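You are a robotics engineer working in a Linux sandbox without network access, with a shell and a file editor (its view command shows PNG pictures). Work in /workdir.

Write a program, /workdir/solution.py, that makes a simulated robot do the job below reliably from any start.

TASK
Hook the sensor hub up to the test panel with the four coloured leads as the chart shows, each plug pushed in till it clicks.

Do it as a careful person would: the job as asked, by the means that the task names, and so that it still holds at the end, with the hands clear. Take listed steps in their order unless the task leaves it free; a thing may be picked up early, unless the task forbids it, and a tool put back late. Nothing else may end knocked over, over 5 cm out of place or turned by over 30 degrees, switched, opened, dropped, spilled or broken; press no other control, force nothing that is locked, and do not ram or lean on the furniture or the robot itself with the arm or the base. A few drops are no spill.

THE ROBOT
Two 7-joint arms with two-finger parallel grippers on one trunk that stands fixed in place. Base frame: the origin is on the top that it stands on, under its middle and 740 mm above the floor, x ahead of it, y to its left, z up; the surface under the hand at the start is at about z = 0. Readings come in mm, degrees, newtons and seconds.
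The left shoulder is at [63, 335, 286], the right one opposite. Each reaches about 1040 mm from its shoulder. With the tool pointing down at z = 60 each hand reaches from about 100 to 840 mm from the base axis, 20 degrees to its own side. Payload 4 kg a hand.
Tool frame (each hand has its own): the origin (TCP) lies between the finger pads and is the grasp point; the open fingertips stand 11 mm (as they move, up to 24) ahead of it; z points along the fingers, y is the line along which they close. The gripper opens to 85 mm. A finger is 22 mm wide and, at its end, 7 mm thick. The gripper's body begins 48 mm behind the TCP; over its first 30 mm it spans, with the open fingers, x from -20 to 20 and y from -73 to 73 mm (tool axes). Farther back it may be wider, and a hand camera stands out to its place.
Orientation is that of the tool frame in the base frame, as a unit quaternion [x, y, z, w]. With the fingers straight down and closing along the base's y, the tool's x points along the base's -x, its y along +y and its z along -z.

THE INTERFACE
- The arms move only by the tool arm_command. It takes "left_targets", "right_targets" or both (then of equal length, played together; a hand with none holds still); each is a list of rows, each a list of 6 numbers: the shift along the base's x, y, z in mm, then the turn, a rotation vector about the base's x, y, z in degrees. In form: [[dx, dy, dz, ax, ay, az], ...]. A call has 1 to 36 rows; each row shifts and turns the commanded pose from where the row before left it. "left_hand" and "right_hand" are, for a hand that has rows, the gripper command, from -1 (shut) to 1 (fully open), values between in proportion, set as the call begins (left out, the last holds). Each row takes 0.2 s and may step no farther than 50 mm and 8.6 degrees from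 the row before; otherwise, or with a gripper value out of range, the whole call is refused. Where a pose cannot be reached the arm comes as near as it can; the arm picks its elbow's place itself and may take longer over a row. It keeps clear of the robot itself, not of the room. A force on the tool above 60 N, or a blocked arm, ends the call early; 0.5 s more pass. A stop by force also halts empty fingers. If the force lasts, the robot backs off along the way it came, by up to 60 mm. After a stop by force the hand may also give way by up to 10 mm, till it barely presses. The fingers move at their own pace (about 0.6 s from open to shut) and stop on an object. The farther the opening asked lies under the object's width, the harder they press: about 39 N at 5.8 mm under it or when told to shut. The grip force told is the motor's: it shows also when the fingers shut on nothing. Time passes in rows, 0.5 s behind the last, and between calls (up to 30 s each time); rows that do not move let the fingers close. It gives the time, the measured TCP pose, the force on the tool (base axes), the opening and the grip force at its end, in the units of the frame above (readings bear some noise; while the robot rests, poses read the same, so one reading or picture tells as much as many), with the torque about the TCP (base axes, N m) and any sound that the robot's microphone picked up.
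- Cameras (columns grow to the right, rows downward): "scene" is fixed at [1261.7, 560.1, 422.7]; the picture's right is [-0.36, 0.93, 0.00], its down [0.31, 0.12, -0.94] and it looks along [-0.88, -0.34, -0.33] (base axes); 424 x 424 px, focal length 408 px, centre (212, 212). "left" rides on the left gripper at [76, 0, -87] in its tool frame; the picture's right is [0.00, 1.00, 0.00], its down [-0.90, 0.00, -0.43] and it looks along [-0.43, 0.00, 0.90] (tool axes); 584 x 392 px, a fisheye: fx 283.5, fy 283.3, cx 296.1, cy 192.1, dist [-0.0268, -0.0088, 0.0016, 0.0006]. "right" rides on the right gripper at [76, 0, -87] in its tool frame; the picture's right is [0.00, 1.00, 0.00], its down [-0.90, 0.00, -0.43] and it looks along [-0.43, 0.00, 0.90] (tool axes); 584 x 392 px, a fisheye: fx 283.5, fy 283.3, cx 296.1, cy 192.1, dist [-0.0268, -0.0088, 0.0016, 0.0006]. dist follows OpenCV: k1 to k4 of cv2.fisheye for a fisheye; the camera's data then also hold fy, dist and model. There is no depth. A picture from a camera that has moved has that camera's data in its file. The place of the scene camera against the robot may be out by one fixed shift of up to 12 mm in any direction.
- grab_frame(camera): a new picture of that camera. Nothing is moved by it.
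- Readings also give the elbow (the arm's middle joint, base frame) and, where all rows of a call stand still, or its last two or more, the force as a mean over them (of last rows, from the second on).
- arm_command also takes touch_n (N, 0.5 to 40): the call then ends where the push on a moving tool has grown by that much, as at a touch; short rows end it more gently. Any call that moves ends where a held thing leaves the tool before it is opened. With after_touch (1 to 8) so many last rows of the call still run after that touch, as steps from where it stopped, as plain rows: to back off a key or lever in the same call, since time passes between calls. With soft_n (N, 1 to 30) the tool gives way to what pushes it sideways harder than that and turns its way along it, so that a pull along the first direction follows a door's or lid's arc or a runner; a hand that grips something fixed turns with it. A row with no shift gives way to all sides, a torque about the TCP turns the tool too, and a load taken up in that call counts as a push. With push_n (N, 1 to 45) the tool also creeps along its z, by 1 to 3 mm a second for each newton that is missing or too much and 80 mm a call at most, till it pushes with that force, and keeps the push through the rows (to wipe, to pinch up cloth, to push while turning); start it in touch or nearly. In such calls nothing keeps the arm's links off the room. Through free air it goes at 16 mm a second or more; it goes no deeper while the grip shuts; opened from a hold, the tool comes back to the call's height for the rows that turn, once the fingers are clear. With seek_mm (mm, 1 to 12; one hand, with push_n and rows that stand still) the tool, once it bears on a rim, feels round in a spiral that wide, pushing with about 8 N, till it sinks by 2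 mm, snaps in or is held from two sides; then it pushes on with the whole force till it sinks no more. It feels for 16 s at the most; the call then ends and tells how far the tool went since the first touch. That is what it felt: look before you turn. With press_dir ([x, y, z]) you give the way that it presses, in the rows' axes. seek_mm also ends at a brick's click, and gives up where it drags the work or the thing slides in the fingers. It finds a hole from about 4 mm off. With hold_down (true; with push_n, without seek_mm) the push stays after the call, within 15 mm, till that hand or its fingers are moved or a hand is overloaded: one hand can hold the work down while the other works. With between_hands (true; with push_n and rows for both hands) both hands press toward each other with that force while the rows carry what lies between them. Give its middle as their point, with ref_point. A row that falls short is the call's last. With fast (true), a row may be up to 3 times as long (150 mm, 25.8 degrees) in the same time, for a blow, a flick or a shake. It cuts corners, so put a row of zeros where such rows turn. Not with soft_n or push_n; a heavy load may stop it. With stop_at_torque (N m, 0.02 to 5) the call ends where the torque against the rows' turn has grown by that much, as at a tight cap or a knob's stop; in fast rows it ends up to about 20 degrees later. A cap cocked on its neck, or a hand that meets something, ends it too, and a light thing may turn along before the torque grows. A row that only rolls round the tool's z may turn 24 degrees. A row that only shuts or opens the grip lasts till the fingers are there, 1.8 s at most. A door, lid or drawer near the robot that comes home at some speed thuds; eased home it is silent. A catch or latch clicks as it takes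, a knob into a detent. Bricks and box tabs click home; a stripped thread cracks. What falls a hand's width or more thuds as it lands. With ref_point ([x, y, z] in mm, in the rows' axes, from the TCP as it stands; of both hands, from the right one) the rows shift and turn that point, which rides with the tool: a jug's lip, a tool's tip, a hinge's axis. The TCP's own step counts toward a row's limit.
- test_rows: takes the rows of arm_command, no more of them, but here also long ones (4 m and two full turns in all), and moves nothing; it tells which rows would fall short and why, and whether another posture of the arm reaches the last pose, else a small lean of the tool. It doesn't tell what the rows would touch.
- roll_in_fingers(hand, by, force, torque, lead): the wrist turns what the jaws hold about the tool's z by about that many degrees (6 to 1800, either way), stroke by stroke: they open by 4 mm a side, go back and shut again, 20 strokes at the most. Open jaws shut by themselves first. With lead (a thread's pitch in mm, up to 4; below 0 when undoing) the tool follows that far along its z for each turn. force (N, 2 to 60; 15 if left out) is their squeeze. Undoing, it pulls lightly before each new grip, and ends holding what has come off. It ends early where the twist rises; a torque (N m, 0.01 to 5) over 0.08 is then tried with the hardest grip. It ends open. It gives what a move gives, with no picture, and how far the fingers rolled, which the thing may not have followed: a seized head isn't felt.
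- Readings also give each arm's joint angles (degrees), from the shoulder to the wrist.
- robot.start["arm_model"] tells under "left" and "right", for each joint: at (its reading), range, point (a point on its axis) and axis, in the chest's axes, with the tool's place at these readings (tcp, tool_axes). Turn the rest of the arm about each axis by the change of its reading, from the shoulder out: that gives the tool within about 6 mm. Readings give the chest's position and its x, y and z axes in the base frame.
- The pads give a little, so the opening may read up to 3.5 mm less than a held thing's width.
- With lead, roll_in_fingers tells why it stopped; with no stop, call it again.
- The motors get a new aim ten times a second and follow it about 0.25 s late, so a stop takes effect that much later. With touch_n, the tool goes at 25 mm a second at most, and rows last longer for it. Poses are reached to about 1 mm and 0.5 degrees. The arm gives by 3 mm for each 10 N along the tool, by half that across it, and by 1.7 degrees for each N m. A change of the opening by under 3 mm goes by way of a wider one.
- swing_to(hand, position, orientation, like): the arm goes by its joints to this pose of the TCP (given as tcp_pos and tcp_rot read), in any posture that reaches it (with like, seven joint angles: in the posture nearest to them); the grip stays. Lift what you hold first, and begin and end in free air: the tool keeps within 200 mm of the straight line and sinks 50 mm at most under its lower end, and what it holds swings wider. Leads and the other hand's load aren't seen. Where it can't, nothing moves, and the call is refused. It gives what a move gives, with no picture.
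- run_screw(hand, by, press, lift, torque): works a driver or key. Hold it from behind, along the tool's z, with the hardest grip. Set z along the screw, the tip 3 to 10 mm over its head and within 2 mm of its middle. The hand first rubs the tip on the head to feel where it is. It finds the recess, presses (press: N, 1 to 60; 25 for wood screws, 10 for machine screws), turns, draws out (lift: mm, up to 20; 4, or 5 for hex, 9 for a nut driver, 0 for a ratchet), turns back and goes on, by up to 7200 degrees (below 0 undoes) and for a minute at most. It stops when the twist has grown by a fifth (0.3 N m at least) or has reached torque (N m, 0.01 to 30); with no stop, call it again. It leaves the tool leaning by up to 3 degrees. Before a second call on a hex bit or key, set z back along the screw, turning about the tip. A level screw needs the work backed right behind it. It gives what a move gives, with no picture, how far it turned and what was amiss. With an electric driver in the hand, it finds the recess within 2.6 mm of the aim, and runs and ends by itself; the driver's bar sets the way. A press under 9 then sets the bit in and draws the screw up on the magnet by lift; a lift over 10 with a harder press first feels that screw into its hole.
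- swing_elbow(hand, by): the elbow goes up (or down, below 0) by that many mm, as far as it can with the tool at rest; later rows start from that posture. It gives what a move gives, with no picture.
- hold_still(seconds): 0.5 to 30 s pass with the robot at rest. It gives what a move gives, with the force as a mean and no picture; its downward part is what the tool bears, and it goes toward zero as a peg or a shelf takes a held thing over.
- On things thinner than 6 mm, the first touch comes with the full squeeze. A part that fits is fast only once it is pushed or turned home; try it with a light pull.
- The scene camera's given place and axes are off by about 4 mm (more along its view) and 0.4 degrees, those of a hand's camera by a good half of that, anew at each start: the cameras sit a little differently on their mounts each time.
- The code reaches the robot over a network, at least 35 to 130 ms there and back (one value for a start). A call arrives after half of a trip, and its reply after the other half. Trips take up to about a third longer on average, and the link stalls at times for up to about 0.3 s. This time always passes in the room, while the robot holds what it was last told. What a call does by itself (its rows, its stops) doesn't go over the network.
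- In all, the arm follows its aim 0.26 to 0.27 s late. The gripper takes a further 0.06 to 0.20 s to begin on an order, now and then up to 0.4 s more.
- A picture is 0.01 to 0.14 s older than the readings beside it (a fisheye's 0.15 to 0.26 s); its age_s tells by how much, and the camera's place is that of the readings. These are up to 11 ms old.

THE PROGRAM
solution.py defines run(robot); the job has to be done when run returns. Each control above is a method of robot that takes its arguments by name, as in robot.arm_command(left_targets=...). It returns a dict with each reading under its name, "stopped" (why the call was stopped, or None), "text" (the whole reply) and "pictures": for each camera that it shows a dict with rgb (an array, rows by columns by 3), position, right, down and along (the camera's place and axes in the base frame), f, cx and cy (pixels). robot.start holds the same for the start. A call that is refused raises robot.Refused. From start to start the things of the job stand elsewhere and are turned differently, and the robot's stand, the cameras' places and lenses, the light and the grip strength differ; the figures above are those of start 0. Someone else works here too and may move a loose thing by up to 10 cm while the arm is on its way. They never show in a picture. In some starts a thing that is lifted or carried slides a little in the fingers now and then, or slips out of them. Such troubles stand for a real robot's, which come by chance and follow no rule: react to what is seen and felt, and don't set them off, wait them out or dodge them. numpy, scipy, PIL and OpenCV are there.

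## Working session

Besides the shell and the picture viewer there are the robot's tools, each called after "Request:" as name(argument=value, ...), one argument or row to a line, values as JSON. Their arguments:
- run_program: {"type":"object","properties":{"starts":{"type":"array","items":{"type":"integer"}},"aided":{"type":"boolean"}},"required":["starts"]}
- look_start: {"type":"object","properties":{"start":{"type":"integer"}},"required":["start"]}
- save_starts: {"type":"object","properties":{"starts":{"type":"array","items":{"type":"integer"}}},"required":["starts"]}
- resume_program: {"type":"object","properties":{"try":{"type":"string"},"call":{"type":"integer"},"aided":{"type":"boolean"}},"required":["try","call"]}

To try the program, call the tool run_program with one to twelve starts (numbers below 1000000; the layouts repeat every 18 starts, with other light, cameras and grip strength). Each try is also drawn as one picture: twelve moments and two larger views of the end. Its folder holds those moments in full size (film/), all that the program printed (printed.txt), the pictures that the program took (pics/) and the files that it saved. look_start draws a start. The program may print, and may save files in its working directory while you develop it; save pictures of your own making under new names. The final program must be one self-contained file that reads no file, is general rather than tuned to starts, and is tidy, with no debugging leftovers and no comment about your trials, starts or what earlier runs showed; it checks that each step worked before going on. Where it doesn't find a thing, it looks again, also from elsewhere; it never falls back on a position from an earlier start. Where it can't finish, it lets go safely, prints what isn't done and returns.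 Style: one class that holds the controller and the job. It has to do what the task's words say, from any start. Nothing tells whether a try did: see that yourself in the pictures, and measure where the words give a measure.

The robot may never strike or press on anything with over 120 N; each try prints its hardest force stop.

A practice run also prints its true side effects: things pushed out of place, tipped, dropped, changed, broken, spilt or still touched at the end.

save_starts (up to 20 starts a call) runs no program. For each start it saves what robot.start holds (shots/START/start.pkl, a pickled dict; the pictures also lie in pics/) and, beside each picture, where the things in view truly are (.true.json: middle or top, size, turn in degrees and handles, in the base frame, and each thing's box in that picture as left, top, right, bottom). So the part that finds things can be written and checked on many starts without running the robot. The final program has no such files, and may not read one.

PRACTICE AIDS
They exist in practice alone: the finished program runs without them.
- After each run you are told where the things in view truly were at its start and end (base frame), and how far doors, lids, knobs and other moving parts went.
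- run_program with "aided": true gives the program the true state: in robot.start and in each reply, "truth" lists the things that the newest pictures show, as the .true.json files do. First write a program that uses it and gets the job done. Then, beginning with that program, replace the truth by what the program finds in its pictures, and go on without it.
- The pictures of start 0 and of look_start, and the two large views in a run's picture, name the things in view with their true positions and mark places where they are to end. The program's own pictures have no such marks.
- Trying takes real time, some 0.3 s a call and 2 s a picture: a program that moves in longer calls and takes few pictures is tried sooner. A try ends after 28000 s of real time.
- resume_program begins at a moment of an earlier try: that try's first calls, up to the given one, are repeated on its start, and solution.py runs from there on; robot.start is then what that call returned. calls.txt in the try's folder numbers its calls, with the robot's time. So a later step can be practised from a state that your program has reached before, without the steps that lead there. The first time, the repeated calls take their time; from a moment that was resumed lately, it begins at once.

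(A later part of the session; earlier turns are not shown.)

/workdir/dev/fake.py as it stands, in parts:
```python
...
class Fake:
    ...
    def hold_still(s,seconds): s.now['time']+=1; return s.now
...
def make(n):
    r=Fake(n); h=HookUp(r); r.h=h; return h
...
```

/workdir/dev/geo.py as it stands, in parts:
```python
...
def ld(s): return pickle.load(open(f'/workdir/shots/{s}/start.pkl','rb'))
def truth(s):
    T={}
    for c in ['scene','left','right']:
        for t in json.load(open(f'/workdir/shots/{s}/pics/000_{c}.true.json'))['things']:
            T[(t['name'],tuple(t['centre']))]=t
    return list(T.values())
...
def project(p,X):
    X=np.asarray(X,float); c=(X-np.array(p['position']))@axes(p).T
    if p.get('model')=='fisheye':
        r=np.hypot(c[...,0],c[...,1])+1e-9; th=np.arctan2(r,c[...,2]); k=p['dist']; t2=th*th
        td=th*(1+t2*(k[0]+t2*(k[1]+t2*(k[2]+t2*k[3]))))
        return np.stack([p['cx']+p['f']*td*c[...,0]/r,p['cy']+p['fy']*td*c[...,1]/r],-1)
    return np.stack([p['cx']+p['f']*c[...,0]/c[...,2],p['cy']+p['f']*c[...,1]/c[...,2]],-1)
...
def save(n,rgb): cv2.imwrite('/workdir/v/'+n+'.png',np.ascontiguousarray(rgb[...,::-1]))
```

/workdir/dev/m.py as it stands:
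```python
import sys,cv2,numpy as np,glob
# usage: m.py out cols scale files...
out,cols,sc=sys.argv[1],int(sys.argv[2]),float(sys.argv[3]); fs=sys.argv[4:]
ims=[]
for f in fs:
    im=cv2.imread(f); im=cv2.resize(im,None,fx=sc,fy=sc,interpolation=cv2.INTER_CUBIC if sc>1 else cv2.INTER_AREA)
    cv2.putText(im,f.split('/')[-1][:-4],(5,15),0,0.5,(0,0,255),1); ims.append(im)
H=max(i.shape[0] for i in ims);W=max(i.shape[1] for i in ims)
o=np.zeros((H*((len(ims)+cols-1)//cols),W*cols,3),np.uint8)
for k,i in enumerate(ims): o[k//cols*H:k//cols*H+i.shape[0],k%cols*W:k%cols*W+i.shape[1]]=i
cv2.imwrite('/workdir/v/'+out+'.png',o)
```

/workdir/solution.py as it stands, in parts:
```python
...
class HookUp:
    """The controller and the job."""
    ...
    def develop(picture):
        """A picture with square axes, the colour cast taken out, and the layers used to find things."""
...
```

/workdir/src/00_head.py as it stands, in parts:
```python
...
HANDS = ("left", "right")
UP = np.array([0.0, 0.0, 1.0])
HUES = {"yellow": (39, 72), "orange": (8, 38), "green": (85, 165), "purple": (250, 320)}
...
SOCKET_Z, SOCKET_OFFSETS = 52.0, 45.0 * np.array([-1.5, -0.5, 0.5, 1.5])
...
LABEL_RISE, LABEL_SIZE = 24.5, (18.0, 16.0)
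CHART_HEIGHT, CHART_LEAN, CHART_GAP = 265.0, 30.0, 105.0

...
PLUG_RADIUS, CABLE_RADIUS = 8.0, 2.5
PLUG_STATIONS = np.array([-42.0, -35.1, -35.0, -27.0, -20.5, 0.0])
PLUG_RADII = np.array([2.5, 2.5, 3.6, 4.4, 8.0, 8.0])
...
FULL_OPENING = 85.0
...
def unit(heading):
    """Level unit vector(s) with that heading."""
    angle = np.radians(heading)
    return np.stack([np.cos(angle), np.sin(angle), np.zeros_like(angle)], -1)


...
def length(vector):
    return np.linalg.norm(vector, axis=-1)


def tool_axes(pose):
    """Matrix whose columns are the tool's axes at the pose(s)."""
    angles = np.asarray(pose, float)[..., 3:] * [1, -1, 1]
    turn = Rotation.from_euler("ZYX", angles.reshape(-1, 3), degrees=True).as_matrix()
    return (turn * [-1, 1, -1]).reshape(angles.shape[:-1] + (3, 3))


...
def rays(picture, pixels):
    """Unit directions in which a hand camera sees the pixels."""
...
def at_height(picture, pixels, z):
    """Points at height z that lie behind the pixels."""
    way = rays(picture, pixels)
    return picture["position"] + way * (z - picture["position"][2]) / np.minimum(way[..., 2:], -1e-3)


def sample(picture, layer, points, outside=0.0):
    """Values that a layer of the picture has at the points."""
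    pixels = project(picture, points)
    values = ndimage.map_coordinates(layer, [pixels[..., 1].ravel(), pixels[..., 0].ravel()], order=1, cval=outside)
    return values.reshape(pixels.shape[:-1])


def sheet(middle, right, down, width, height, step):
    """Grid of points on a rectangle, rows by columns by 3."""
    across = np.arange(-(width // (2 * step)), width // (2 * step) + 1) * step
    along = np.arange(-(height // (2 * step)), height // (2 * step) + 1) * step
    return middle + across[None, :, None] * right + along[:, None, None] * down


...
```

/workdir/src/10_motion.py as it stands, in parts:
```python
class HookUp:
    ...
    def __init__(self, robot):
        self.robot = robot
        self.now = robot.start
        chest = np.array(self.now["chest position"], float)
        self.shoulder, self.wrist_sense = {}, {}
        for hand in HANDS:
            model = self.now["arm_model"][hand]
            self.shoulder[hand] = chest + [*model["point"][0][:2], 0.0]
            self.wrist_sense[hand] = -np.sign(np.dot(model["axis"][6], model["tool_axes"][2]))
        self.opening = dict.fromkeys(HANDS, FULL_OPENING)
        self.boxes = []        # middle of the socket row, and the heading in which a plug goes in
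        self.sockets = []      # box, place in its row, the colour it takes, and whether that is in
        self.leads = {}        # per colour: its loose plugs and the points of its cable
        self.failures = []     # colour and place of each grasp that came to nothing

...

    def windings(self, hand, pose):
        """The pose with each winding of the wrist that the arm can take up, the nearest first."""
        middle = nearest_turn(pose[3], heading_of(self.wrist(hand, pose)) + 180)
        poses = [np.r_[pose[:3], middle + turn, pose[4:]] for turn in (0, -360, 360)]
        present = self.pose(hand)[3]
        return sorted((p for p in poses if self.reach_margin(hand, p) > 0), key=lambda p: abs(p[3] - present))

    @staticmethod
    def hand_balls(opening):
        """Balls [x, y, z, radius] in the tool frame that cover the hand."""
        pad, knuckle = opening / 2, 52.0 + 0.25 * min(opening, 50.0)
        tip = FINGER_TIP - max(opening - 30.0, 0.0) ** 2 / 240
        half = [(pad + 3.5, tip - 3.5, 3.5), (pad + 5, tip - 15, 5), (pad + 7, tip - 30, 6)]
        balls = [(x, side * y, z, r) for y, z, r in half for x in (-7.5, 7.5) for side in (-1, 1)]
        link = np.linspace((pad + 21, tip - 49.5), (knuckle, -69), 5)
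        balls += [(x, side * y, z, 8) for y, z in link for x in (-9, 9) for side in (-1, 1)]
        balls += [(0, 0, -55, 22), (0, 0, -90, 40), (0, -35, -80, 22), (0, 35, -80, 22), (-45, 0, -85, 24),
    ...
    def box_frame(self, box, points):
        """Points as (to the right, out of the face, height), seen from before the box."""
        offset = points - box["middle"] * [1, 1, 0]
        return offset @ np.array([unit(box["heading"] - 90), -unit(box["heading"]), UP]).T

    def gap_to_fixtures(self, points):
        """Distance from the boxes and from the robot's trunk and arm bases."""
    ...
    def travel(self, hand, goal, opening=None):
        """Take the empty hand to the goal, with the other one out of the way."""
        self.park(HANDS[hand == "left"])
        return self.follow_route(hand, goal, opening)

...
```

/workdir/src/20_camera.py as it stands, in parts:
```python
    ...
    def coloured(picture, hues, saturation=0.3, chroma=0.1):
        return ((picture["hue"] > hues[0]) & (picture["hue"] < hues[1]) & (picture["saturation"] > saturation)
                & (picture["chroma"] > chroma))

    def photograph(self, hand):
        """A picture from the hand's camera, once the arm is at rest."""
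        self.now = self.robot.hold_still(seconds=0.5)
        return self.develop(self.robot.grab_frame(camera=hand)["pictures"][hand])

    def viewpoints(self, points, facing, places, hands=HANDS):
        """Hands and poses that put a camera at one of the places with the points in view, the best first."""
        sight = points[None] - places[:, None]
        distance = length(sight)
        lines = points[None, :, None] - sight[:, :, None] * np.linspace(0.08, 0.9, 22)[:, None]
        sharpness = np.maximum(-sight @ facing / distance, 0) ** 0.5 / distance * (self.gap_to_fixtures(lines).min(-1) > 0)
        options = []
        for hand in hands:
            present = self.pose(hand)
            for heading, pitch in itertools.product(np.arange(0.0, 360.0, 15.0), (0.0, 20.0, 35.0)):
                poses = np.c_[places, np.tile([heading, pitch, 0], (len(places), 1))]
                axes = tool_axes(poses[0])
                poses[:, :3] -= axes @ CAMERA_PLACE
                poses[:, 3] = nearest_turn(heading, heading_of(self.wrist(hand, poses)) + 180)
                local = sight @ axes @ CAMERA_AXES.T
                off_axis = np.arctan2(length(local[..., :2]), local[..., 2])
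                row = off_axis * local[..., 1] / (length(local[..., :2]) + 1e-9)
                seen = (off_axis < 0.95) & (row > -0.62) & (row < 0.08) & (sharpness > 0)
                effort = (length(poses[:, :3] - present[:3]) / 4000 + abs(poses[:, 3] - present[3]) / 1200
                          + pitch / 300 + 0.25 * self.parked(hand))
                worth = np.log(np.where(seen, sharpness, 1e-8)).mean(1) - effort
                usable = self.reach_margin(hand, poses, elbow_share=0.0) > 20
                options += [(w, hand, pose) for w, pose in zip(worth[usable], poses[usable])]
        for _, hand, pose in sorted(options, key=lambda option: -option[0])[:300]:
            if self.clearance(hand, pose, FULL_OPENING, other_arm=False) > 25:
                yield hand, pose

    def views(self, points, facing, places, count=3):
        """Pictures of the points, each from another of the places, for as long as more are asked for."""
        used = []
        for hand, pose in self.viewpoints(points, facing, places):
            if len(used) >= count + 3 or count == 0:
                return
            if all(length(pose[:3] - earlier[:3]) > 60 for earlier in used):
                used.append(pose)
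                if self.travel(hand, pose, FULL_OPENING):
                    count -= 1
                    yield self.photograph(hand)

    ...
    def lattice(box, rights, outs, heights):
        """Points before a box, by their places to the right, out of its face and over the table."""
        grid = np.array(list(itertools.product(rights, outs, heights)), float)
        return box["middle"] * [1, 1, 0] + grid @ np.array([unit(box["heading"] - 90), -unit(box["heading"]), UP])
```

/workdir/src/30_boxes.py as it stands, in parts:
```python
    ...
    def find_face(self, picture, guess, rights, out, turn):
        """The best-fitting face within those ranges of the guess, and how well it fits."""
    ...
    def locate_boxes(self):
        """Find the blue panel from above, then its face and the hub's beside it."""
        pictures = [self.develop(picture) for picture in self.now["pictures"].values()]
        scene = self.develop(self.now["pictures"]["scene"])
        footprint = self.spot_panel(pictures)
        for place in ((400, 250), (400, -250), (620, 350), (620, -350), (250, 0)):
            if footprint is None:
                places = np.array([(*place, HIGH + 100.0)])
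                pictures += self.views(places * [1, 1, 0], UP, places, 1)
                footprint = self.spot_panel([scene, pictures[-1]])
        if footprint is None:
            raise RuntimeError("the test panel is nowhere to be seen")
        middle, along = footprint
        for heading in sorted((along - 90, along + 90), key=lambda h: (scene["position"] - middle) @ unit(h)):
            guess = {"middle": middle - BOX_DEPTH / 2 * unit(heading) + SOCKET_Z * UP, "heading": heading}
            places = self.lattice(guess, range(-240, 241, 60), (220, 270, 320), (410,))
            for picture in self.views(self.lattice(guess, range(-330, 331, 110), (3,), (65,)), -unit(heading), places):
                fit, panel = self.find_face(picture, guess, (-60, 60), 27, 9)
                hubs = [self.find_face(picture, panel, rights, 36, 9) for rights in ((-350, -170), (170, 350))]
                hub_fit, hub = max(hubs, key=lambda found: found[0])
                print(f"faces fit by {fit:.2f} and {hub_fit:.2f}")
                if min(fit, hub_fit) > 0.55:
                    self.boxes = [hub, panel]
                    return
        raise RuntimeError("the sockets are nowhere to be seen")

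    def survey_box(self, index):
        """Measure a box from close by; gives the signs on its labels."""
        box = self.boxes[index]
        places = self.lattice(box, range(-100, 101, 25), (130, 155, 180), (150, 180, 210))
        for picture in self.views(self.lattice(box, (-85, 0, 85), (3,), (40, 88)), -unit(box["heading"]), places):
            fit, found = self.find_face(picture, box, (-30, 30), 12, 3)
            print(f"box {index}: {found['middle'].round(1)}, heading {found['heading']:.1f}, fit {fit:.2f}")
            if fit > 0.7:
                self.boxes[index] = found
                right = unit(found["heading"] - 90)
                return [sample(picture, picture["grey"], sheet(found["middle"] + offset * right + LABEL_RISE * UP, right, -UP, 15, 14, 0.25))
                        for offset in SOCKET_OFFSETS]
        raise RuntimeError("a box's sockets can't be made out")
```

```bash
cd /workdir; cat runs/009*/log.txt; python3 dev/m.py z 4 0.75 $(for s in 13 20 26; do ls runs/009_start$s/pics/*.png | tail -6 | head -4; done)
```

```text
high right 7.5 [206. 201. 353. 330.  20.   0.] [87.5, 40.4, 7.9, 42.6, 14.0, 104.1, 71.4]
box0 left 24.5 [494. 349. 123. 315.  35.  -0.] [-18.4, 28.3, 9.6, 125.3, -73.3, 39.9, -44.5]
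box1 right 40.1 [230.  84. 151. 315.  35.  -0.] [89.4, 43.2, 7.4, 83.5, 22.3, 77.3, 42.4]
chart right 44.5 [394. 171. 364. 330.  35.   0.] [75.1, 46.2, 7.5, 36.3, 29.7, 102.2, 85.9]
half-1 left 58.2 [440. 461. 272. 345.   0.  -0.] [1.7, 15.4, 27.3, 96.7, -7.6, 69.7, -137.7]
half1 right 71.8 [193. 146. 272. 300.  -0.   0.] [69.4, 27.1, -7.8, 77.8, 3.6, 75.2, 42.6]
high right 11.5 [ 390. -463.  354.   30.   20.   -0.] [31.1, -5.6, 64.6, 103.7, -13.4, 70.2, -112.6]
box0 left 24.9 [ 253. -133.  155.   74.   35.    0.] [73.7, 57.8, -8.4, 51.8, 21.7, 102.8, 23.9]
box1 right 31.2 [ 496. -352.  123.   45.   35.   -0.] [-15.5, 28.2, 12.8, 124.8, -72.7, 40.6, -46.0]
chart right 35.1 [ 494. -196.  310.   45.   35.    0.] [11.6, 3.6, 11.4, 113.6, -38.0, 42.9, -111.3]
half-1 left 44.9 [ 190. -145.  273.   60.    0.    0.] [61.3, 28.7, -21.8, 77.1, 10.5, 76.6, 36.5]
half1 right 57.8 [ 440. -463.  273.   15.   -0.   -0.] [1.8, 15.5, 27.3, 96.3, -7.2, 70.1, -138.0]
high left 21.3 [526. 240. 355. 120.  20.   0.] [16.7, 34.3, -5.0, 53.6, 15.7, 107.6, 41.6]
box0 left 27.1 [304. 160. 123. 135.  35.  -0.] [35.6, 39.4, -4.6, 99.3, 6.1, 76.6, 1.8]
box1 left 31.2 [480. 334. 122. 135.  35.  -0.] [13.5, 47.7, 1.9, 80.4, 17.2, 82.6, 26.3]
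chart left 35.0 [313. 326. 312. 135.  35.   0.] [17.9, 15.6, -0.8, 98.0, 14.8, 98.5, 24.0]
half-1 left 38.9 [291.  51. 274. 150.  -0.  -0.] [40.0, 10.1, -12.3, 102.0, 2.5, 68.0, -23.2]
half1 left 43.6 [616. 378. 273. 150.   0.  -0.] [-2.6, 35.8, 4.9, 62.3, -2.9, 81.9, 37.0]
```

View /workdir/v/z.png

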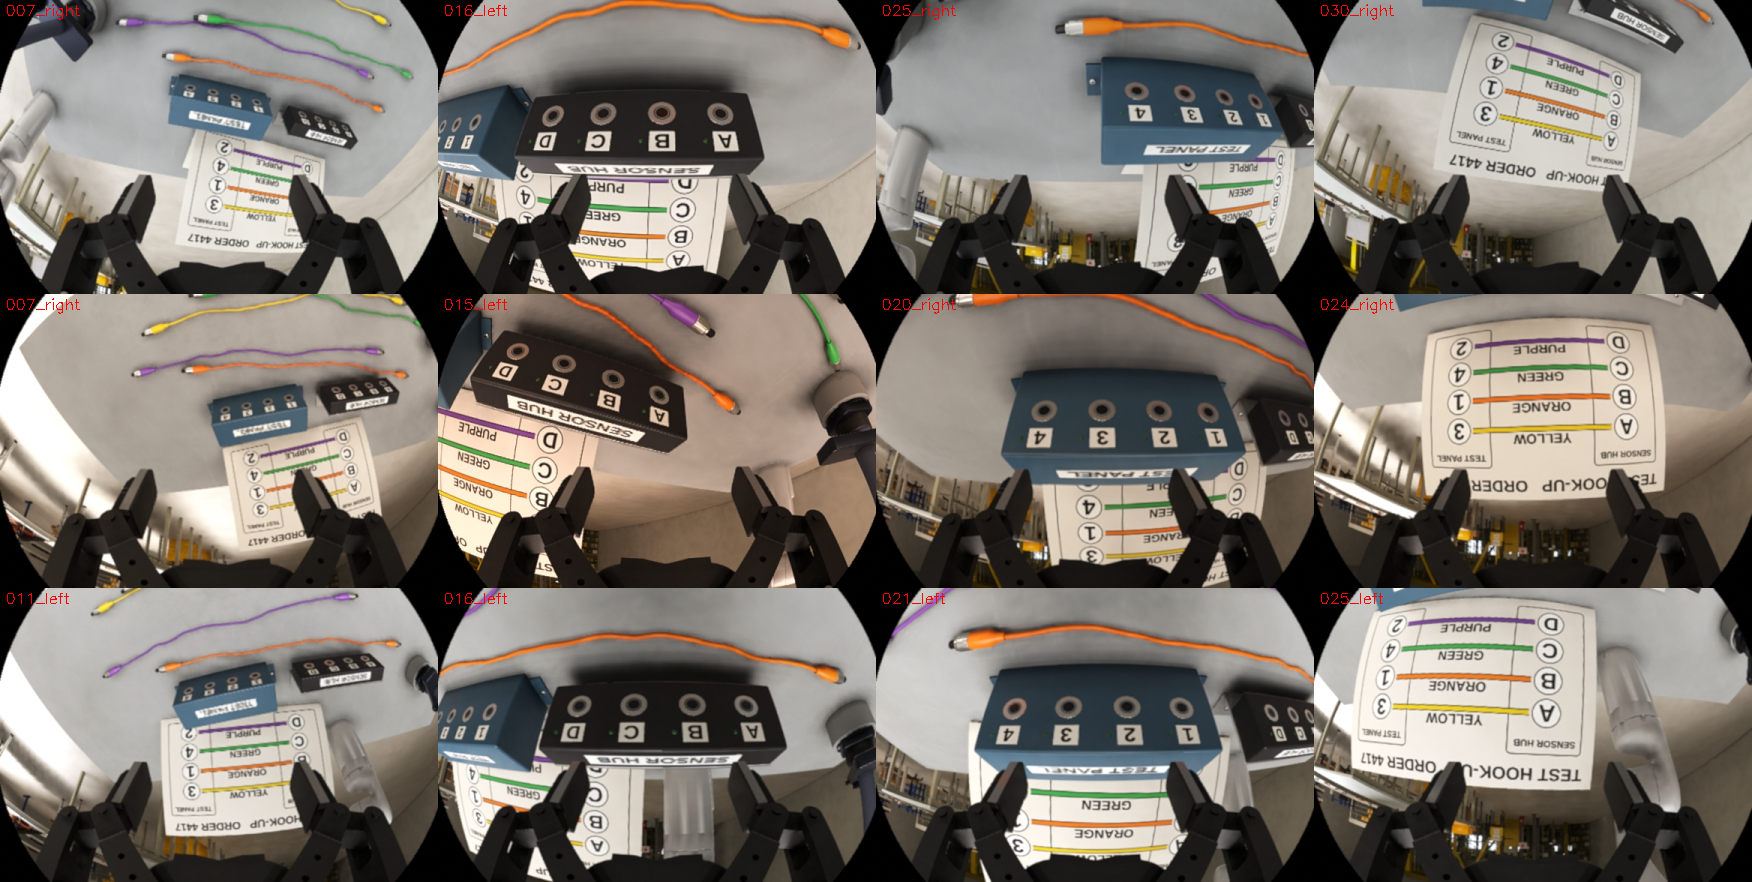

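```bash
cd /workdir/dev; cat > t2.py <<'E'
import sys; sys.path.insert(0,'/workdir')
from solution import *
import geo
ims=[]
for s,c in ((0,'left'),(24,'right'),(9,'left'),(3,'right')):
    d=geo.ld(s); p=HookUp.develop(d['pictures'][c]); R=Rotation.from_quat(d[c+'_tcp_rot']).as_matrix(); o=np.array(d[c+'_tcp_pos']); w=d[c+'_opening']/2
    im=cv2.resize((p['rgb'][215:315,150:450]/255.)**0.6*255,None,fx=5,fy=5,interpolation=cv2.INTER_CUBIC).clip(0,255).astype(np.uint8)
    for sd in(-1,1):
        pts=np.array([(11,w+7,11),(11,w,11),(-11,w,11),(-11,w,-20)])*[1,sd,1]
        for a,b in zip(pts,pts[1:]):
            for q in (project(p,o+np.linspace(a,b,8)@R.T)-[150,215]+0.5)*5-0.5: cv2.circle(im,tuple(q.round().astype(int)),2,(255,0,0),-1)
    ims.append(im[:420]); print(R.T@(p['position']-o),(p['axes']@R).round(3).tolist(),w)
geo.save('z',np.vstack(ims))
E
python3 t2.py
```

```text
[ 75.72604837   0.1        -87.05162605] [[-0.002, 1.0, -0.001], [-0.903, -0.003, -0.429], [-0.429, 0.0, 0.903]] 42.7
[ 75.6   0.2 -87.2] [[-0.001, 1.0, -0.002], [-0.902, -0.002, -0.431], [-0.431, 0.001, 0.902]] 42.75
[ 75.7   0.3 -87.1] [[-0.001, 1.0, -0.002], [-0.903, -0.001, -0.43], [-0.43, 0.001, 0.903]] 42.65
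[ 75.8   0.1 -86.9] [[0.002, 1.0, 0.001], [-0.903, 0.002, -0.43], [-0.43, -0.0, 0.903]] 42.6
```

View /workdir/v/z.png

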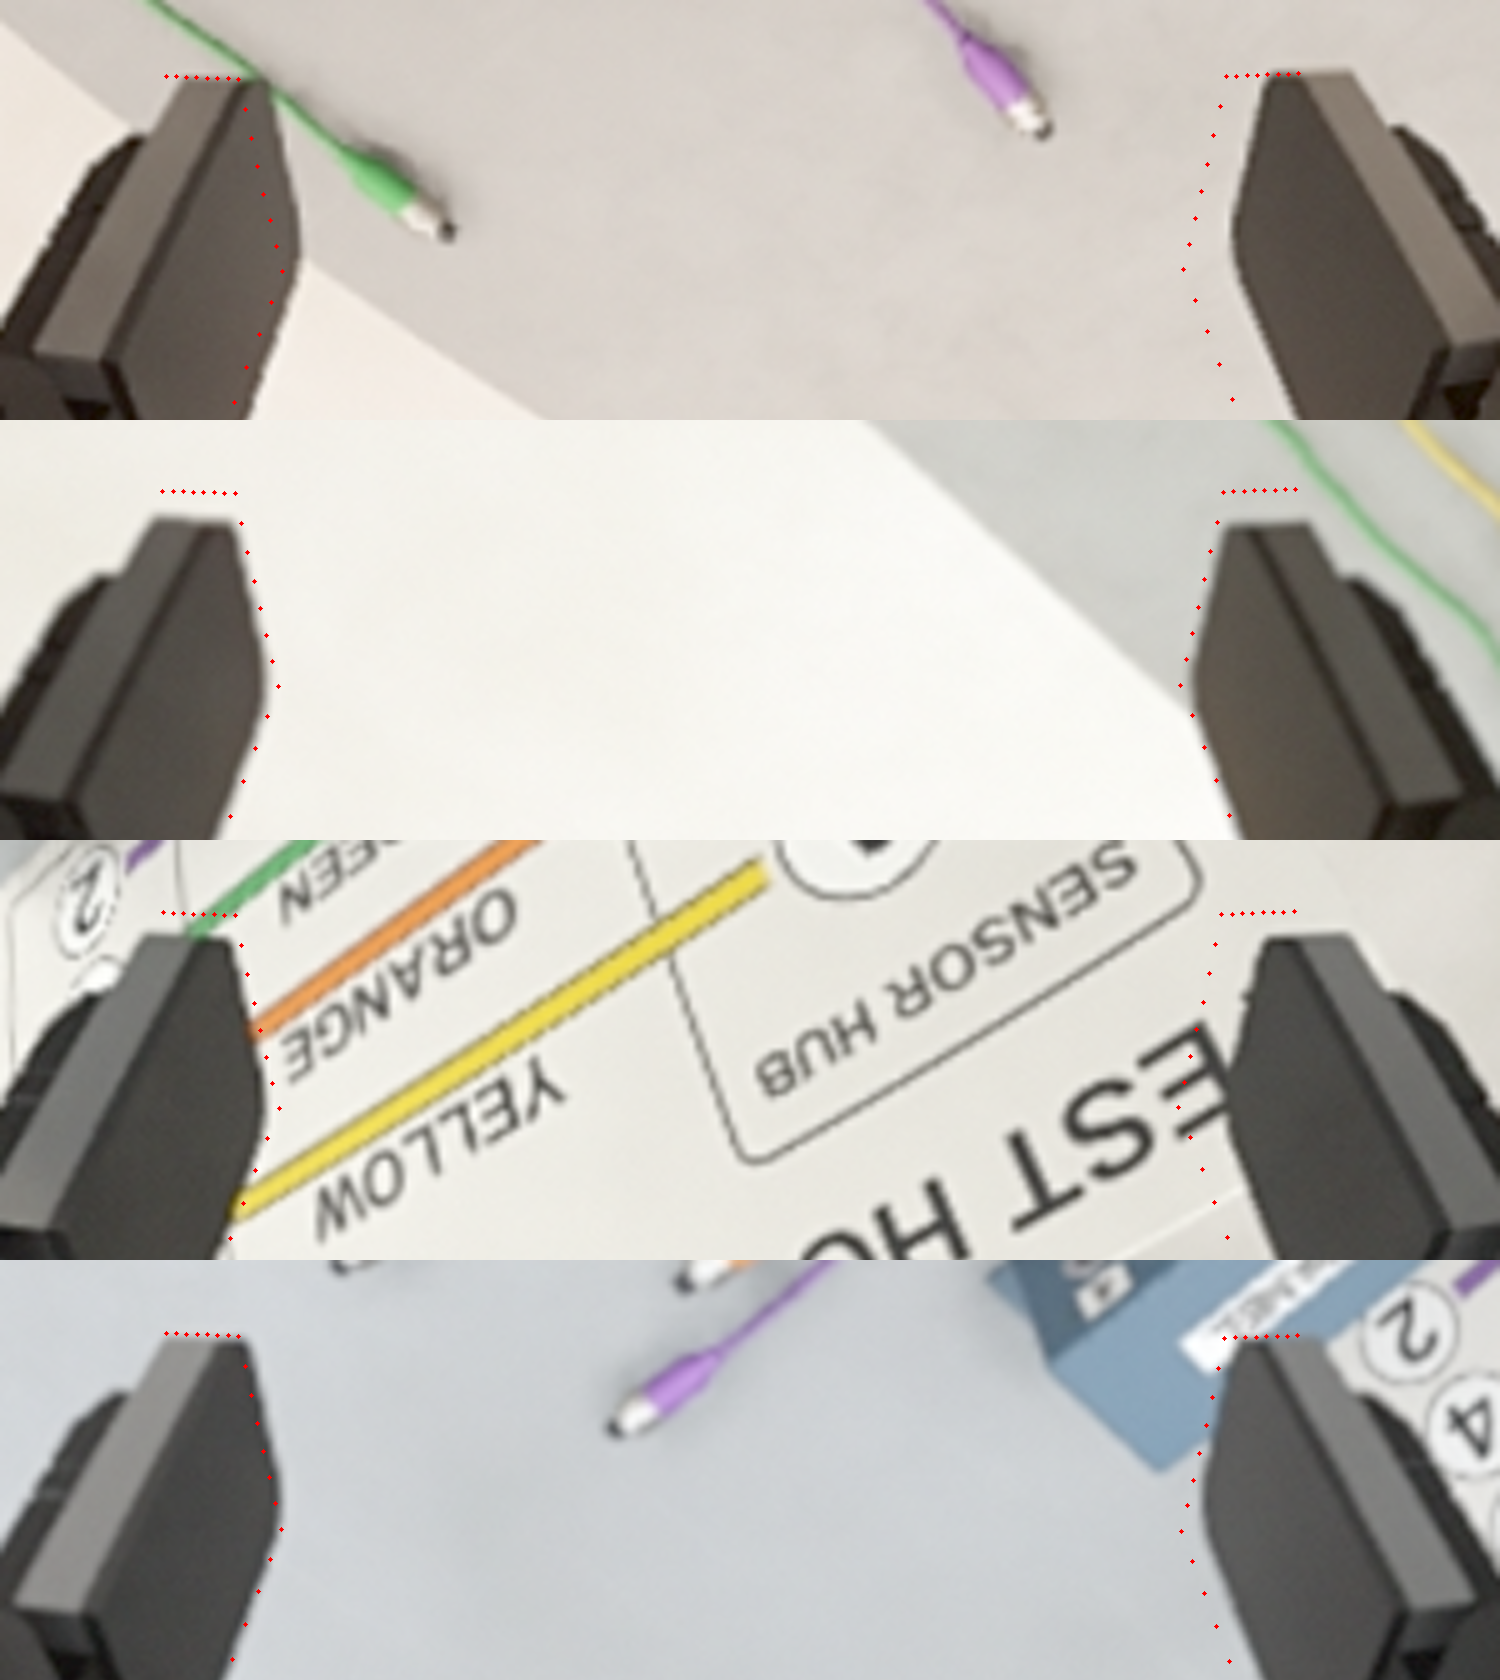

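```bash
cd /workdir/src; python3 - <<'E'
s=open('20_camera.py').read()
a=s.index('    def photograph'); b=s.index('    def viewpoints')
s=s[:a]+'''    def calibrate(self, hand, picture):
        """Find how the camera sits on its mount, from where its pictures show the open fingertips."""
        self.finger_views[hand].append(np.sqrt(picture["grey"]))
        shade = dict(picture, grey=np.mean(self.finger_views[hand], 0))
        pose, pad = self.pose(hand), self.now[hand + "_opening"] / 2
        corners = np.array([(11, pad + 7, 3), (11, pad + 7, 11), (11, pad, 11), (-11, pad, 11), (-11, pad, -16)])
        edges = np.array([np.linspace(a, b, 12)[1:-1] for a, b in zip(corners, corners[1:])])
        edges = pose[:3] + np.array([edges * [1, -1, 1], edges[:, ::-1]]) @ tool_axes(pose).T
        ways = np.gradient(project(picture, edges), axis=-2)
        outward = ways[..., ::-1] * [1, -1] / length(ways)[..., None]

        def contrast(shifts):
            pixels = project(picture, edges - (shifts @ picture["axes"])[..., None, None, None, :])
            beside = [ndimage.map_coordinates(shade["grey"], np.moveaxis(pixels + side * outward, -1, 0)[::-1], order=1)
                      for side in (1.0, -1.0)]
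            return (beside[0] - beside[1]).mean((-1, -2, -3))

        shifts = np.array(list(itertools.product(np.arange(-8, 8.1, 0.8), repeat=3)))
        best = shifts[contrast(shifts).argmax()]
        for step in (0.25, 0.08):
            shifts = best + step * np.array(list(itertools.product(range(-4, 5), repeat=3)))
            best = shifts[contrast(shifts).argmax()]
        self.camera_shift[hand] = best

    def from_hand(self, hand, picture):
        """A hand camera's picture, with the camera's true place."""
        picture = self.develop(picture)
        if self.now[hand + "_opening"] > FULL_OPENING - 1 and len(self.finger_views[hand]) < 6:
            self.calibrate(hand, picture)
        picture["position"] += self.camera_shift[hand] @ picture["axes"]
        return picture

    def photograph(self, hand):
        """A picture from the hand's camera, once the arm is at rest."""
        self.now = self.robot.hold_still(seconds=0.5)
        return self.from_hand(hand, self.robot.grab_frame(camera=hand)["pictures"][hand])

'''+s[b:]
s=s.replace('shade = dict(picture, grey=np.mean(self.finger_views[hand], 0))','shade = np.mean(self.finger_views[hand], 0)').replace('shade["grey"]','shade')
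open('20_camera.py','w').write(s)
s=open('10_motion.py').read()
s=s.replace('''        self.boxes = []  ''','''        self.finger_views = {hand: [] for hand in HANDS}
        self.camera_shift = {hand: np.zeros(3) for hand in HANDS}
        self.boxes = []  ''')
open('10_motion.py','w').write(s)
s=open('30_boxes.py').read()
s=s.replace('''        pictures = [self.develop(picture) for picture in self.now["pictures"].values()]
        scene = self.develop(self.now["pictures"]["scene"])
''','''        scene = self.develop(self.now["pictures"]["scene"])
        pictures = [scene] + [self.from_hand(hand, self.now["pictures"][hand]) for hand in HANDS]
''')
open('30_boxes.py','w').write(s)
E
cat > 40_chart.py <<'E'
    # ---------------------------------------------------------------- the chart

    def read_chart(self, picture, labels):
        """Per socket, the colour of the chart's line that ends at the sign on its label; None if unsure."""
        bench, step = self.bench(), 0.7
        rising = np.sin(np.radians(CHART_LEAN)) * unit(bench["heading"]) + np.cos(np.radians(CHART_LEAN)) * UP
        points = sheet(self.lattice(bench, (0,), (-CHART_MIDDLE,), (120,))[0], unit(bench["heading"] - 90), -rising, 900, 440, step)
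        grey = sample(picture, picture["grey"], points)
        signs = [(label, scale) for label in labels for scale in np.geomspace(1.6, 3.4, 12)]
        signs = [cv2.resize(label, None, fx=0.25 * scale / step, fy=0.25 * scale / step) for label, scale in signs]
        colours, fits = [], []
        for colour in HUES:
            painted = sample(picture, self.lead_pixels(picture, colour).astype(np.float32), points) > 0.5
            patches, count = ndimage.label(painted)
            lines = []
            for patch in range(1, count + 1):
                pixels = np.argwhere(patches == patch)[:, ::-1]
                if len(pixels) * step ** 2 > 600:
                    middle = pixels.mean(0)
                    _, spread, (along, _) = np.linalg.svd(pixels - middle, full_matrices=False)
                    extent, width = spread * np.sqrt(12 / len(pixels))
                    if extent > 12 * width and len(pixels) > 0.8 * extent * width:
                        lines.append((len(pixels), middle, along * extent))
            if not lines:
                return None
            _, middle, span = max(lines, key=lambda line: line[0])
            for end in (middle - 0.615 * span, middle + 0.615 * span):
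                window = cv2.getRectSubPix(grey, (int(68 / step),) * 2, tuple(end))
                fit = [cv2.matchTemplate(window, sign, cv2.TM_CCOEFF_NORMED).max() for sign in signs]
                fits.append(np.reshape(fit, (len(labels), -1)).max(1))
                colours.append(colour)
        fits = np.array(fits)
        sockets, ends = optimize.linear_sum_assignment(-fits.T)
        chart = [colours[end] for end in ends]
        sure = (fits[ends, sockets] > np.maximum(0.65, fits[ends].max(1) - 0.02)).all()
        return chart if sure and len(set(chart[:4])) == len(set(chart[4:])) == 4 else None

    def learn_job(self):
        """Measure the sockets and read off which lead goes into each."""
        self.locate_boxes()
        for attempt in range(2):
            labels = [label for index in range(2) for label in self.survey_box(index, attempt)]
            bench = self.bench()
            corners = np.r_[self.lattice(bench, (-280, 0, 280), (45 - CHART_MIDDLE,), (45,)),
                            self.lattice(bench, (-280, 0, 280), (-50 - CHART_MIDDLE,), (210,))]
            places = self.lattice(bench, range(-160, 161, 40), (20, 70, 120, 170), (290, 340, 390))
            for picture in self.views(corners, 0.5 * UP - 0.87 * unit(bench["heading"]), places, 3, attempt):
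                chart = self.read_chart(picture, labels)
                if chart:
                    self.sockets = [{"box": k // 4, "place": k % 4, "colour": colour, "filled": False}
                                    for k, colour in enumerate(chart)]
                    print("from the left, the hub takes", *chart[:4], "and the panel", *chart[4:])
                    return
        raise RuntimeError("the chart can't be read")

E
cat > 50_leads.py <<'E'
    # ---------------------------------------------------------------- the leads

    def lead_pixels(self, picture, colour):
        return self.coloured(picture, HUES[colour], 0.42 if colour in ("yellow", "orange") else 0.27, 0.08)

    @staticmethod
    def plug_outline(picture, directions, point, axis):
        """For each ray, how far it is within a plug's coloured part (in pixels), and where along the plug it passes."""
        offset = point - picture["position"]
        stations = np.arange(-44.0, 10.0, 1.0)
        centres = offset + stations[:, None] * axis
        misses = np.sqrt(np.maximum((centres ** 2).sum(-1) - (directions @ centres.T) ** 2, 0))
        inside = (np.interp(stations, PLUG_STATIONS, PLUG_RADII) - misses).max(-1)
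        slant = directions @ axis
        sine = np.sqrt(1 - slant ** 2)
        along = (slant * (directions @ offset) - offset @ axis) / sine ** 2
        aside = np.cross(directions, axis) @ offset / sine
        surface = along - np.sqrt(np.maximum(PLUG_RADIUS ** 2 - aside ** 2, 0)) * slant / sine
        return np.minimum(inside, -surface * sine) * picture["f"] / length(offset), along, aside

    def fit_plug(self, picture, colour, place, guesses, stiffness):
        """Fit a plug's outline to the picture. place turns numbers into the plug's point and axis; the best of
        the guesses is refined and held near by the stiffness. Gives the numbers, and the share that matches."""
        own = self.lead_pixels(picture, colour)
        point, _ = place(guesses[0])
        column, row = project(picture, point).astype(int)
        reach = int(58 * picture["f"] / length(point - picture["position"]))
        window = np.s_[max(row - reach, 0):max(row + reach, 1), max(column - reach, 0):max(column + reach, 1)]
        if own[window].sum() < 12:
            return guesses[0], 0.0
        chroma = (picture["chroma"] * ndimage.binary_dilation(own, iterations=2))[window]
        cover = np.clip(chroma / np.maximum(0.9 * ndimage.maximum_filter(chroma, 5), 0.1), 0, 1)
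        hidden = np.any([self.lead_pixels(picture, other)[window] for other in HUES if other != colour], 0)
        usable = ~ndimage.binary_dilation(hidden)
        pixels = np.moveaxis(np.indices(own.shape)[::-1], 0, -1)[window]
        directions, cover = rays(picture, pixels[usable]), cover[usable]

        def near(numbers, every=1):
            _, along, aside = self.plug_outline(picture, directions[::every], *place(numbers))
            return np.flatnonzero((along > -41) & (along < 18) & (abs(aside) < 12)) * every

        def drawn(numbers, chosen):
            return 0.5 + 0.5 * np.tanh(self.plug_outline(picture, directions[chosen], *place(numbers))[0])

        def match(numbers, every=1):
            chosen = near(numbers, every)
            model = drawn(numbers, chosen)
            return np.minimum(model, cover[chosen]).sum() / (np.maximum(model, cover[chosen]).sum() + 1e-6)

        guess = numbers = max(guesses, key=lambda g: match(g, len(cover) // 1500 + 1))
        for _ in range(2):
            chosen = near(numbers)
            numbers = optimize.least_squares(lambda x: np.r_[drawn(x, chosen) - cover[chosen], (x - guess) * stiffness],
                                             numbers, max_nfev=15, xtol=1e-4).x
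        return numbers, match(numbers)

    def see_leads(self, picture):
        """Per colour, the loose plugs that the picture shows on the table and the points of the cable."""
        bench = self.bench()
        open_view = np.ones(picture["grey"].shape, np.uint8)
        for socket in self.sockets:
            if socket["filled"]:
                mouth, way = self.mouth(socket)
                for point in mouth - np.arange(10, 56, 4)[:, None] * way:
                    radius = 11 * picture["f"] / length(point - picture["position"])
                    cv2.circle(open_view, tuple(project(picture, point).astype(int)), int(radius), 0, -1)
        leads = {}
        for colour in HUES:
            own = self.lead_pixels(picture, colour)
            patches, _ = ndimage.label(own, np.ones((3, 3)))
            own &= (np.bincount(patches.ravel()) >= 14)[patches] & (open_view > 0)
            pixels = np.argwhere(own)[:, ::-1]
            points = at_height(picture, pixels, CABLE_RADIUS + 0.5)
            right, out, _ = self.box_frame(bench, points).T
            sight = points - picture["position"]
            keep = (out > -80) & (out < 520) & (abs(right) < 620) & (length(sight) < -2.4 * sight[:, 2])
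            keep &= self.gap_to_fixtures(points) > 0
            own[tuple(pixels[~keep].T[::-1])] = False
            _, cell, size = np.unique(points[keep, :2] // 3, axis=0, return_inverse=True, return_counts=True)
            cable = np.array([np.bincount(cell.ravel(), values) / size for values in points[keep].T]).T
            leads[colour] = {"plugs": self.find_plugs(picture, colour, own), "cable": cable.reshape(-1, 3)}
        return leads

    def find_plugs(self, picture, colour, own):
        """Plugs at the thick places of a lead."""
        crossing = np.any([self.lead_pixels(picture, other) for other in HUES if other != colour], 0)
        bridged = ndimage.binary_closing(own, np.ones((3, 3)), int(900 / picture["position"][2]) + 1) & ndimage.binary_dilation(crossing)
        depth = cv2.distanceTransform((own | bridged).astype(np.uint8), cv2.DIST_L2, cv2.DIST_MASK_PRECISE)
        pixels = np.argwhere(depth > 1.9)
        points = at_height(picture, pixels[:, ::-1], PLUG_RADIUS)
        widths = (2 * depth[tuple(pixels.T)] - 1) * length(points - picture["position"]) / picture["f"]
        plugs = []
        for _ in range(5):
            if not len(widths) or widths.max() < 11:
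                break
            around = length(points - points[widths.argmax()]) < 14
            middle = points[around & (widths > 0.75 * widths.max())].mean(0)
            guesses = [np.r_[(middle + 11 * unit(heading))[:2], heading] for heading in np.arange(0.0, 360.0, 20.0)]
            (x, y, heading), match = self.fit_plug(picture, colour, lambda g: (np.r_[g[:2], PLUG_RADIUS], unit(g[2])), guesses, 0.01)
            point = np.array([x, y, PLUG_RADIUS])
            if match > 0.62 and all(length(point - plug["point"]) > 18 for plug in plugs):
                plugs.append({"colour": colour, "point": point, "heading": heading, "match": match,
                              "range": length(point - picture["position"])})
            apart = length(points - middle) > 19
            points, widths = points[apart], widths[apart]
        return plugs

E
sed -i 's/CHART_HEIGHT, CHART_LEAN, CHART_GAP = 265.0, 30.0, 105.0/CHART_HEIGHT, CHART_LEAN, CHART_MIDDLE = 265.0, 30.0, 190.0/' 00_head.py
python3 - <<'E'
s=open('20_camera.py').read()
a=s.index('    def views'); b=s.index('    @staticmethod\n    def lattice')
s=s[:a]+'''    def views(self, points, facing, places, count=3, skip=0):
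        """Pictures of the points, each from another of the places, for as long as more are asked for."""
        used = []
        for hand, pose in self.viewpoints(points, facing, places):
            if len(used) >= skip + count + 4 or count == 0:
                return
            if all(length(pose[:3] - earlier[:3]) > 50 for earlier in used):
                used.append(pose)
                if len(used) > skip and self.travel(hand, pose, FULL_OPENING):
                    count -= 1
                    yield self.photograph(hand)

'''+s[b:]
open('20_camera.py','w').write(s)
s=open('30_boxes.py').read()
s=s.replace('def survey_box(self, index):','def survey_box(self, index, skip):').replace('-unit(box["heading"]), places):','-unit(box["heading"]), places, 3, skip):').replace('if fit > 0.7:','if fit > 0.8:')
open('30_boxes.py','w').write(s)
E
../dev/build.sh /tmp/empty.py; cd ../dev; cat > t_cal.py <<'E'
from fake import *
import time
S=[];t=time.time()
for n in range(36):
    h=make(n)
    for c in HANDS: h.from_hand(c,h.robot.start['pictures'][c]); S.append(h.camera_shift[c])
S=np.array(S); print(S.mean(0).round(2),S.std(0).round(2),abs(S).max(0).round(1),(time.time()-t)/72)
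import pickle,glob
for f in sorted(glob.glob('../runs/009*/log.pkl')):
    n=int(f.split('start')[1].split('/')[0]); h=make(n)
    for c in HANDS: h.from_hand(c,h.robot.start['pictures'][c]); print(n,c,h.camera_shift[c].round(2))
    labels=[]
    for tag,hand,p,pose,J,bx in pickle.load(open(f,'rb')):
        h.now=dict(h.now); h.now[hand+'_tcp_pos']=pose[:3]; h.now[hand+'_tcp_rot']=Rotation.from_matrix(tool_axes(pose)).as_quat(); h.now[hand+'_joint angles']=J
        p=h.from_hand(hand,p); h.boxes=bx; t=time.time()
        if tag.startswith('box'):
            i=int(tag[3]); fit,b=h.find_face(p,bx[i],(-30,30),12,3); print('  ',tag,hand,h.camera_shift[hand].round(2),b['middle'].round(1),round(b['heading'],2),round(fit,3))
            right=unit(b['heading']-90); labels+=[sample(p, p["grey"], sheet(b["middle"] + o * right + LABEL_RISE * UP, right, -UP, 15, 14, 0.25)) for o in SOCKET_OFFSETS]
        if tag=='chart': print('  ',h.read_chart(p,labels),round(time.time()-t,1))
        if tag.startswith('half'):
            T=[x for x in geo.truth(n) if 'plug' in x['name']]
            for c,l in h.see_leads(p).items():
                for q in l['plugs']:
                    e=min((q['point']-x['centre'] for x in T if x['name'].startswith(c)),key=length)
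                    print('    ',c[0],'along %.1f side %.1f m %.2f r %d'%(e@unit(q['heading']),e@unit(q['heading']+90),q['match'],q['range']),end=';')
            print(round(time.time()-t,1))
E
python3 t_cal.py
```

```text
731 solution.py
[ 0.17 -0.85  1.18] [1.46 1.75 2.97] [3.8 5.4 7.7] 0.16092900766266716
13 left [0.72 1.35 0.25]
13 right [ 0.17  0.33 -3.53]
   box0 left [ 2.65 -1.6  -6.02] [488.6 328.3  52. ] -45.28 0.864
   box1 right [ 0.33 -1.77 -3.24] [311.5 145.2  52. ] -44.74 0.934
   ['yellow', 'orange', 'green', 'purple', 'orange', 'purple', 'yellow', 'green'] 0.6
     y along 0.0 side 0.6 m 0.92 r 362;     o along -0.4 side 0.2 m 0.90 r 548;     o along -0.0 side 0.6 m 0.91 r 408;     g along -0.3 side 0.0 m 0.91 r 495;     g along -0.0 side 0.2 m 0.91 r 402;     p along -0.0 side 0.6 m 0.92 r 357;0.3
     y along -0.4 side -1.0 m 0.90 r 404;     o along -3.3 side 2.8 m 0.86 r 622;     o along 0.8 side -1.4 m 0.91 r 377;     g along 0.7 side -1.3 m 0.90 r 354;     p along -3.0 side 2.0 m 0.89 r 522;     p along 0.2 side -0.9 m 0.90 r 392;0.2
20 left [-1.35  0.25  1.21]
20 right [-0.97 -1.52 -1.27]
   box0 left [-1.69  0.47  0.56] [ 313.3 -146.9   52. ] 45.2 0.927
   box1 right [-1.19 -1.35 -1.52] [ 489.8 -324.    52. ] 44.98 0.928
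   ['yellow', 'orange', 'green', 'purple', 'orange', 'purple', 'yellow', 'green'] 0.6
     y along -1.0 side 1.3 m 0.90 r 362;     o along 2.0 side -2.3 m 0.89 r 561;     o along -1.4 side 1.9 m 0.91 r 408;     g along -1.0 side 1.4 m 0.91 r 392;     p along -1.3 side 1.4 m 0.89 r 364;0.2
     y along -1.6 side -3.0 m 0.91 r 378;     o along -1.0 side 2.5 m 0.85 r 617;     o along 0.0 side -3.9 m 0.90 r 380;     g along 0.4 side -2.5 m 0.89 r 355;     p along -1.1 side 1.6 m 0.89 r 510;     p along -0.8 side -3.8 m 0.89 r 413;0.3
26 left [ 1.13 -0.47  1.3 ]
26 right [ 0.55 -3.53  2.92]
   box0 left [ 1.13 -0.47  1.27] [289. 171.  52.] 135.21 0.95
   box1 left [ 1.13 -0.25  0.88] [465.5 348.   52. ] 135.25 0.948
   ['yellow', 'orange', 'green', 'purple', 'orange', 'purple', 'yellow', 'green'] 0.6
     y along -0.8 side 2.0 m 0.89 r 360;     y along -84.4 side -17.1 m 0.74 r 552;     o along -0.9 side -1.9 m 0.87 r 563;     o along -1.6 side 2.8 m 0.89 r 404;     g along 11.4 side -8.2 m 0.75 r 392;     p along -5.8 side -0.5 m 0.82 r 662;     p along -0.5 side 2.4 m 0.89 r 353;0.2
     y along -2.5 side 3.1 m 0.87 r 624;     y along 1.4 side -2.1 m 0.90 r 360;     o along -2.9 side 4.2 m 0.86 r 704;     o along 1.5 side -2.9 m 0.89 r 369;     g along -2.4 side 4.0 m 0.87 r 696;     g along 1.8 side -1.8 m 0.88 r 362;     p along 0.5 side -2.2 m 0.90 r 372;     p along -1.9 side 3.7 m 0.89 r 566;0.2
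```

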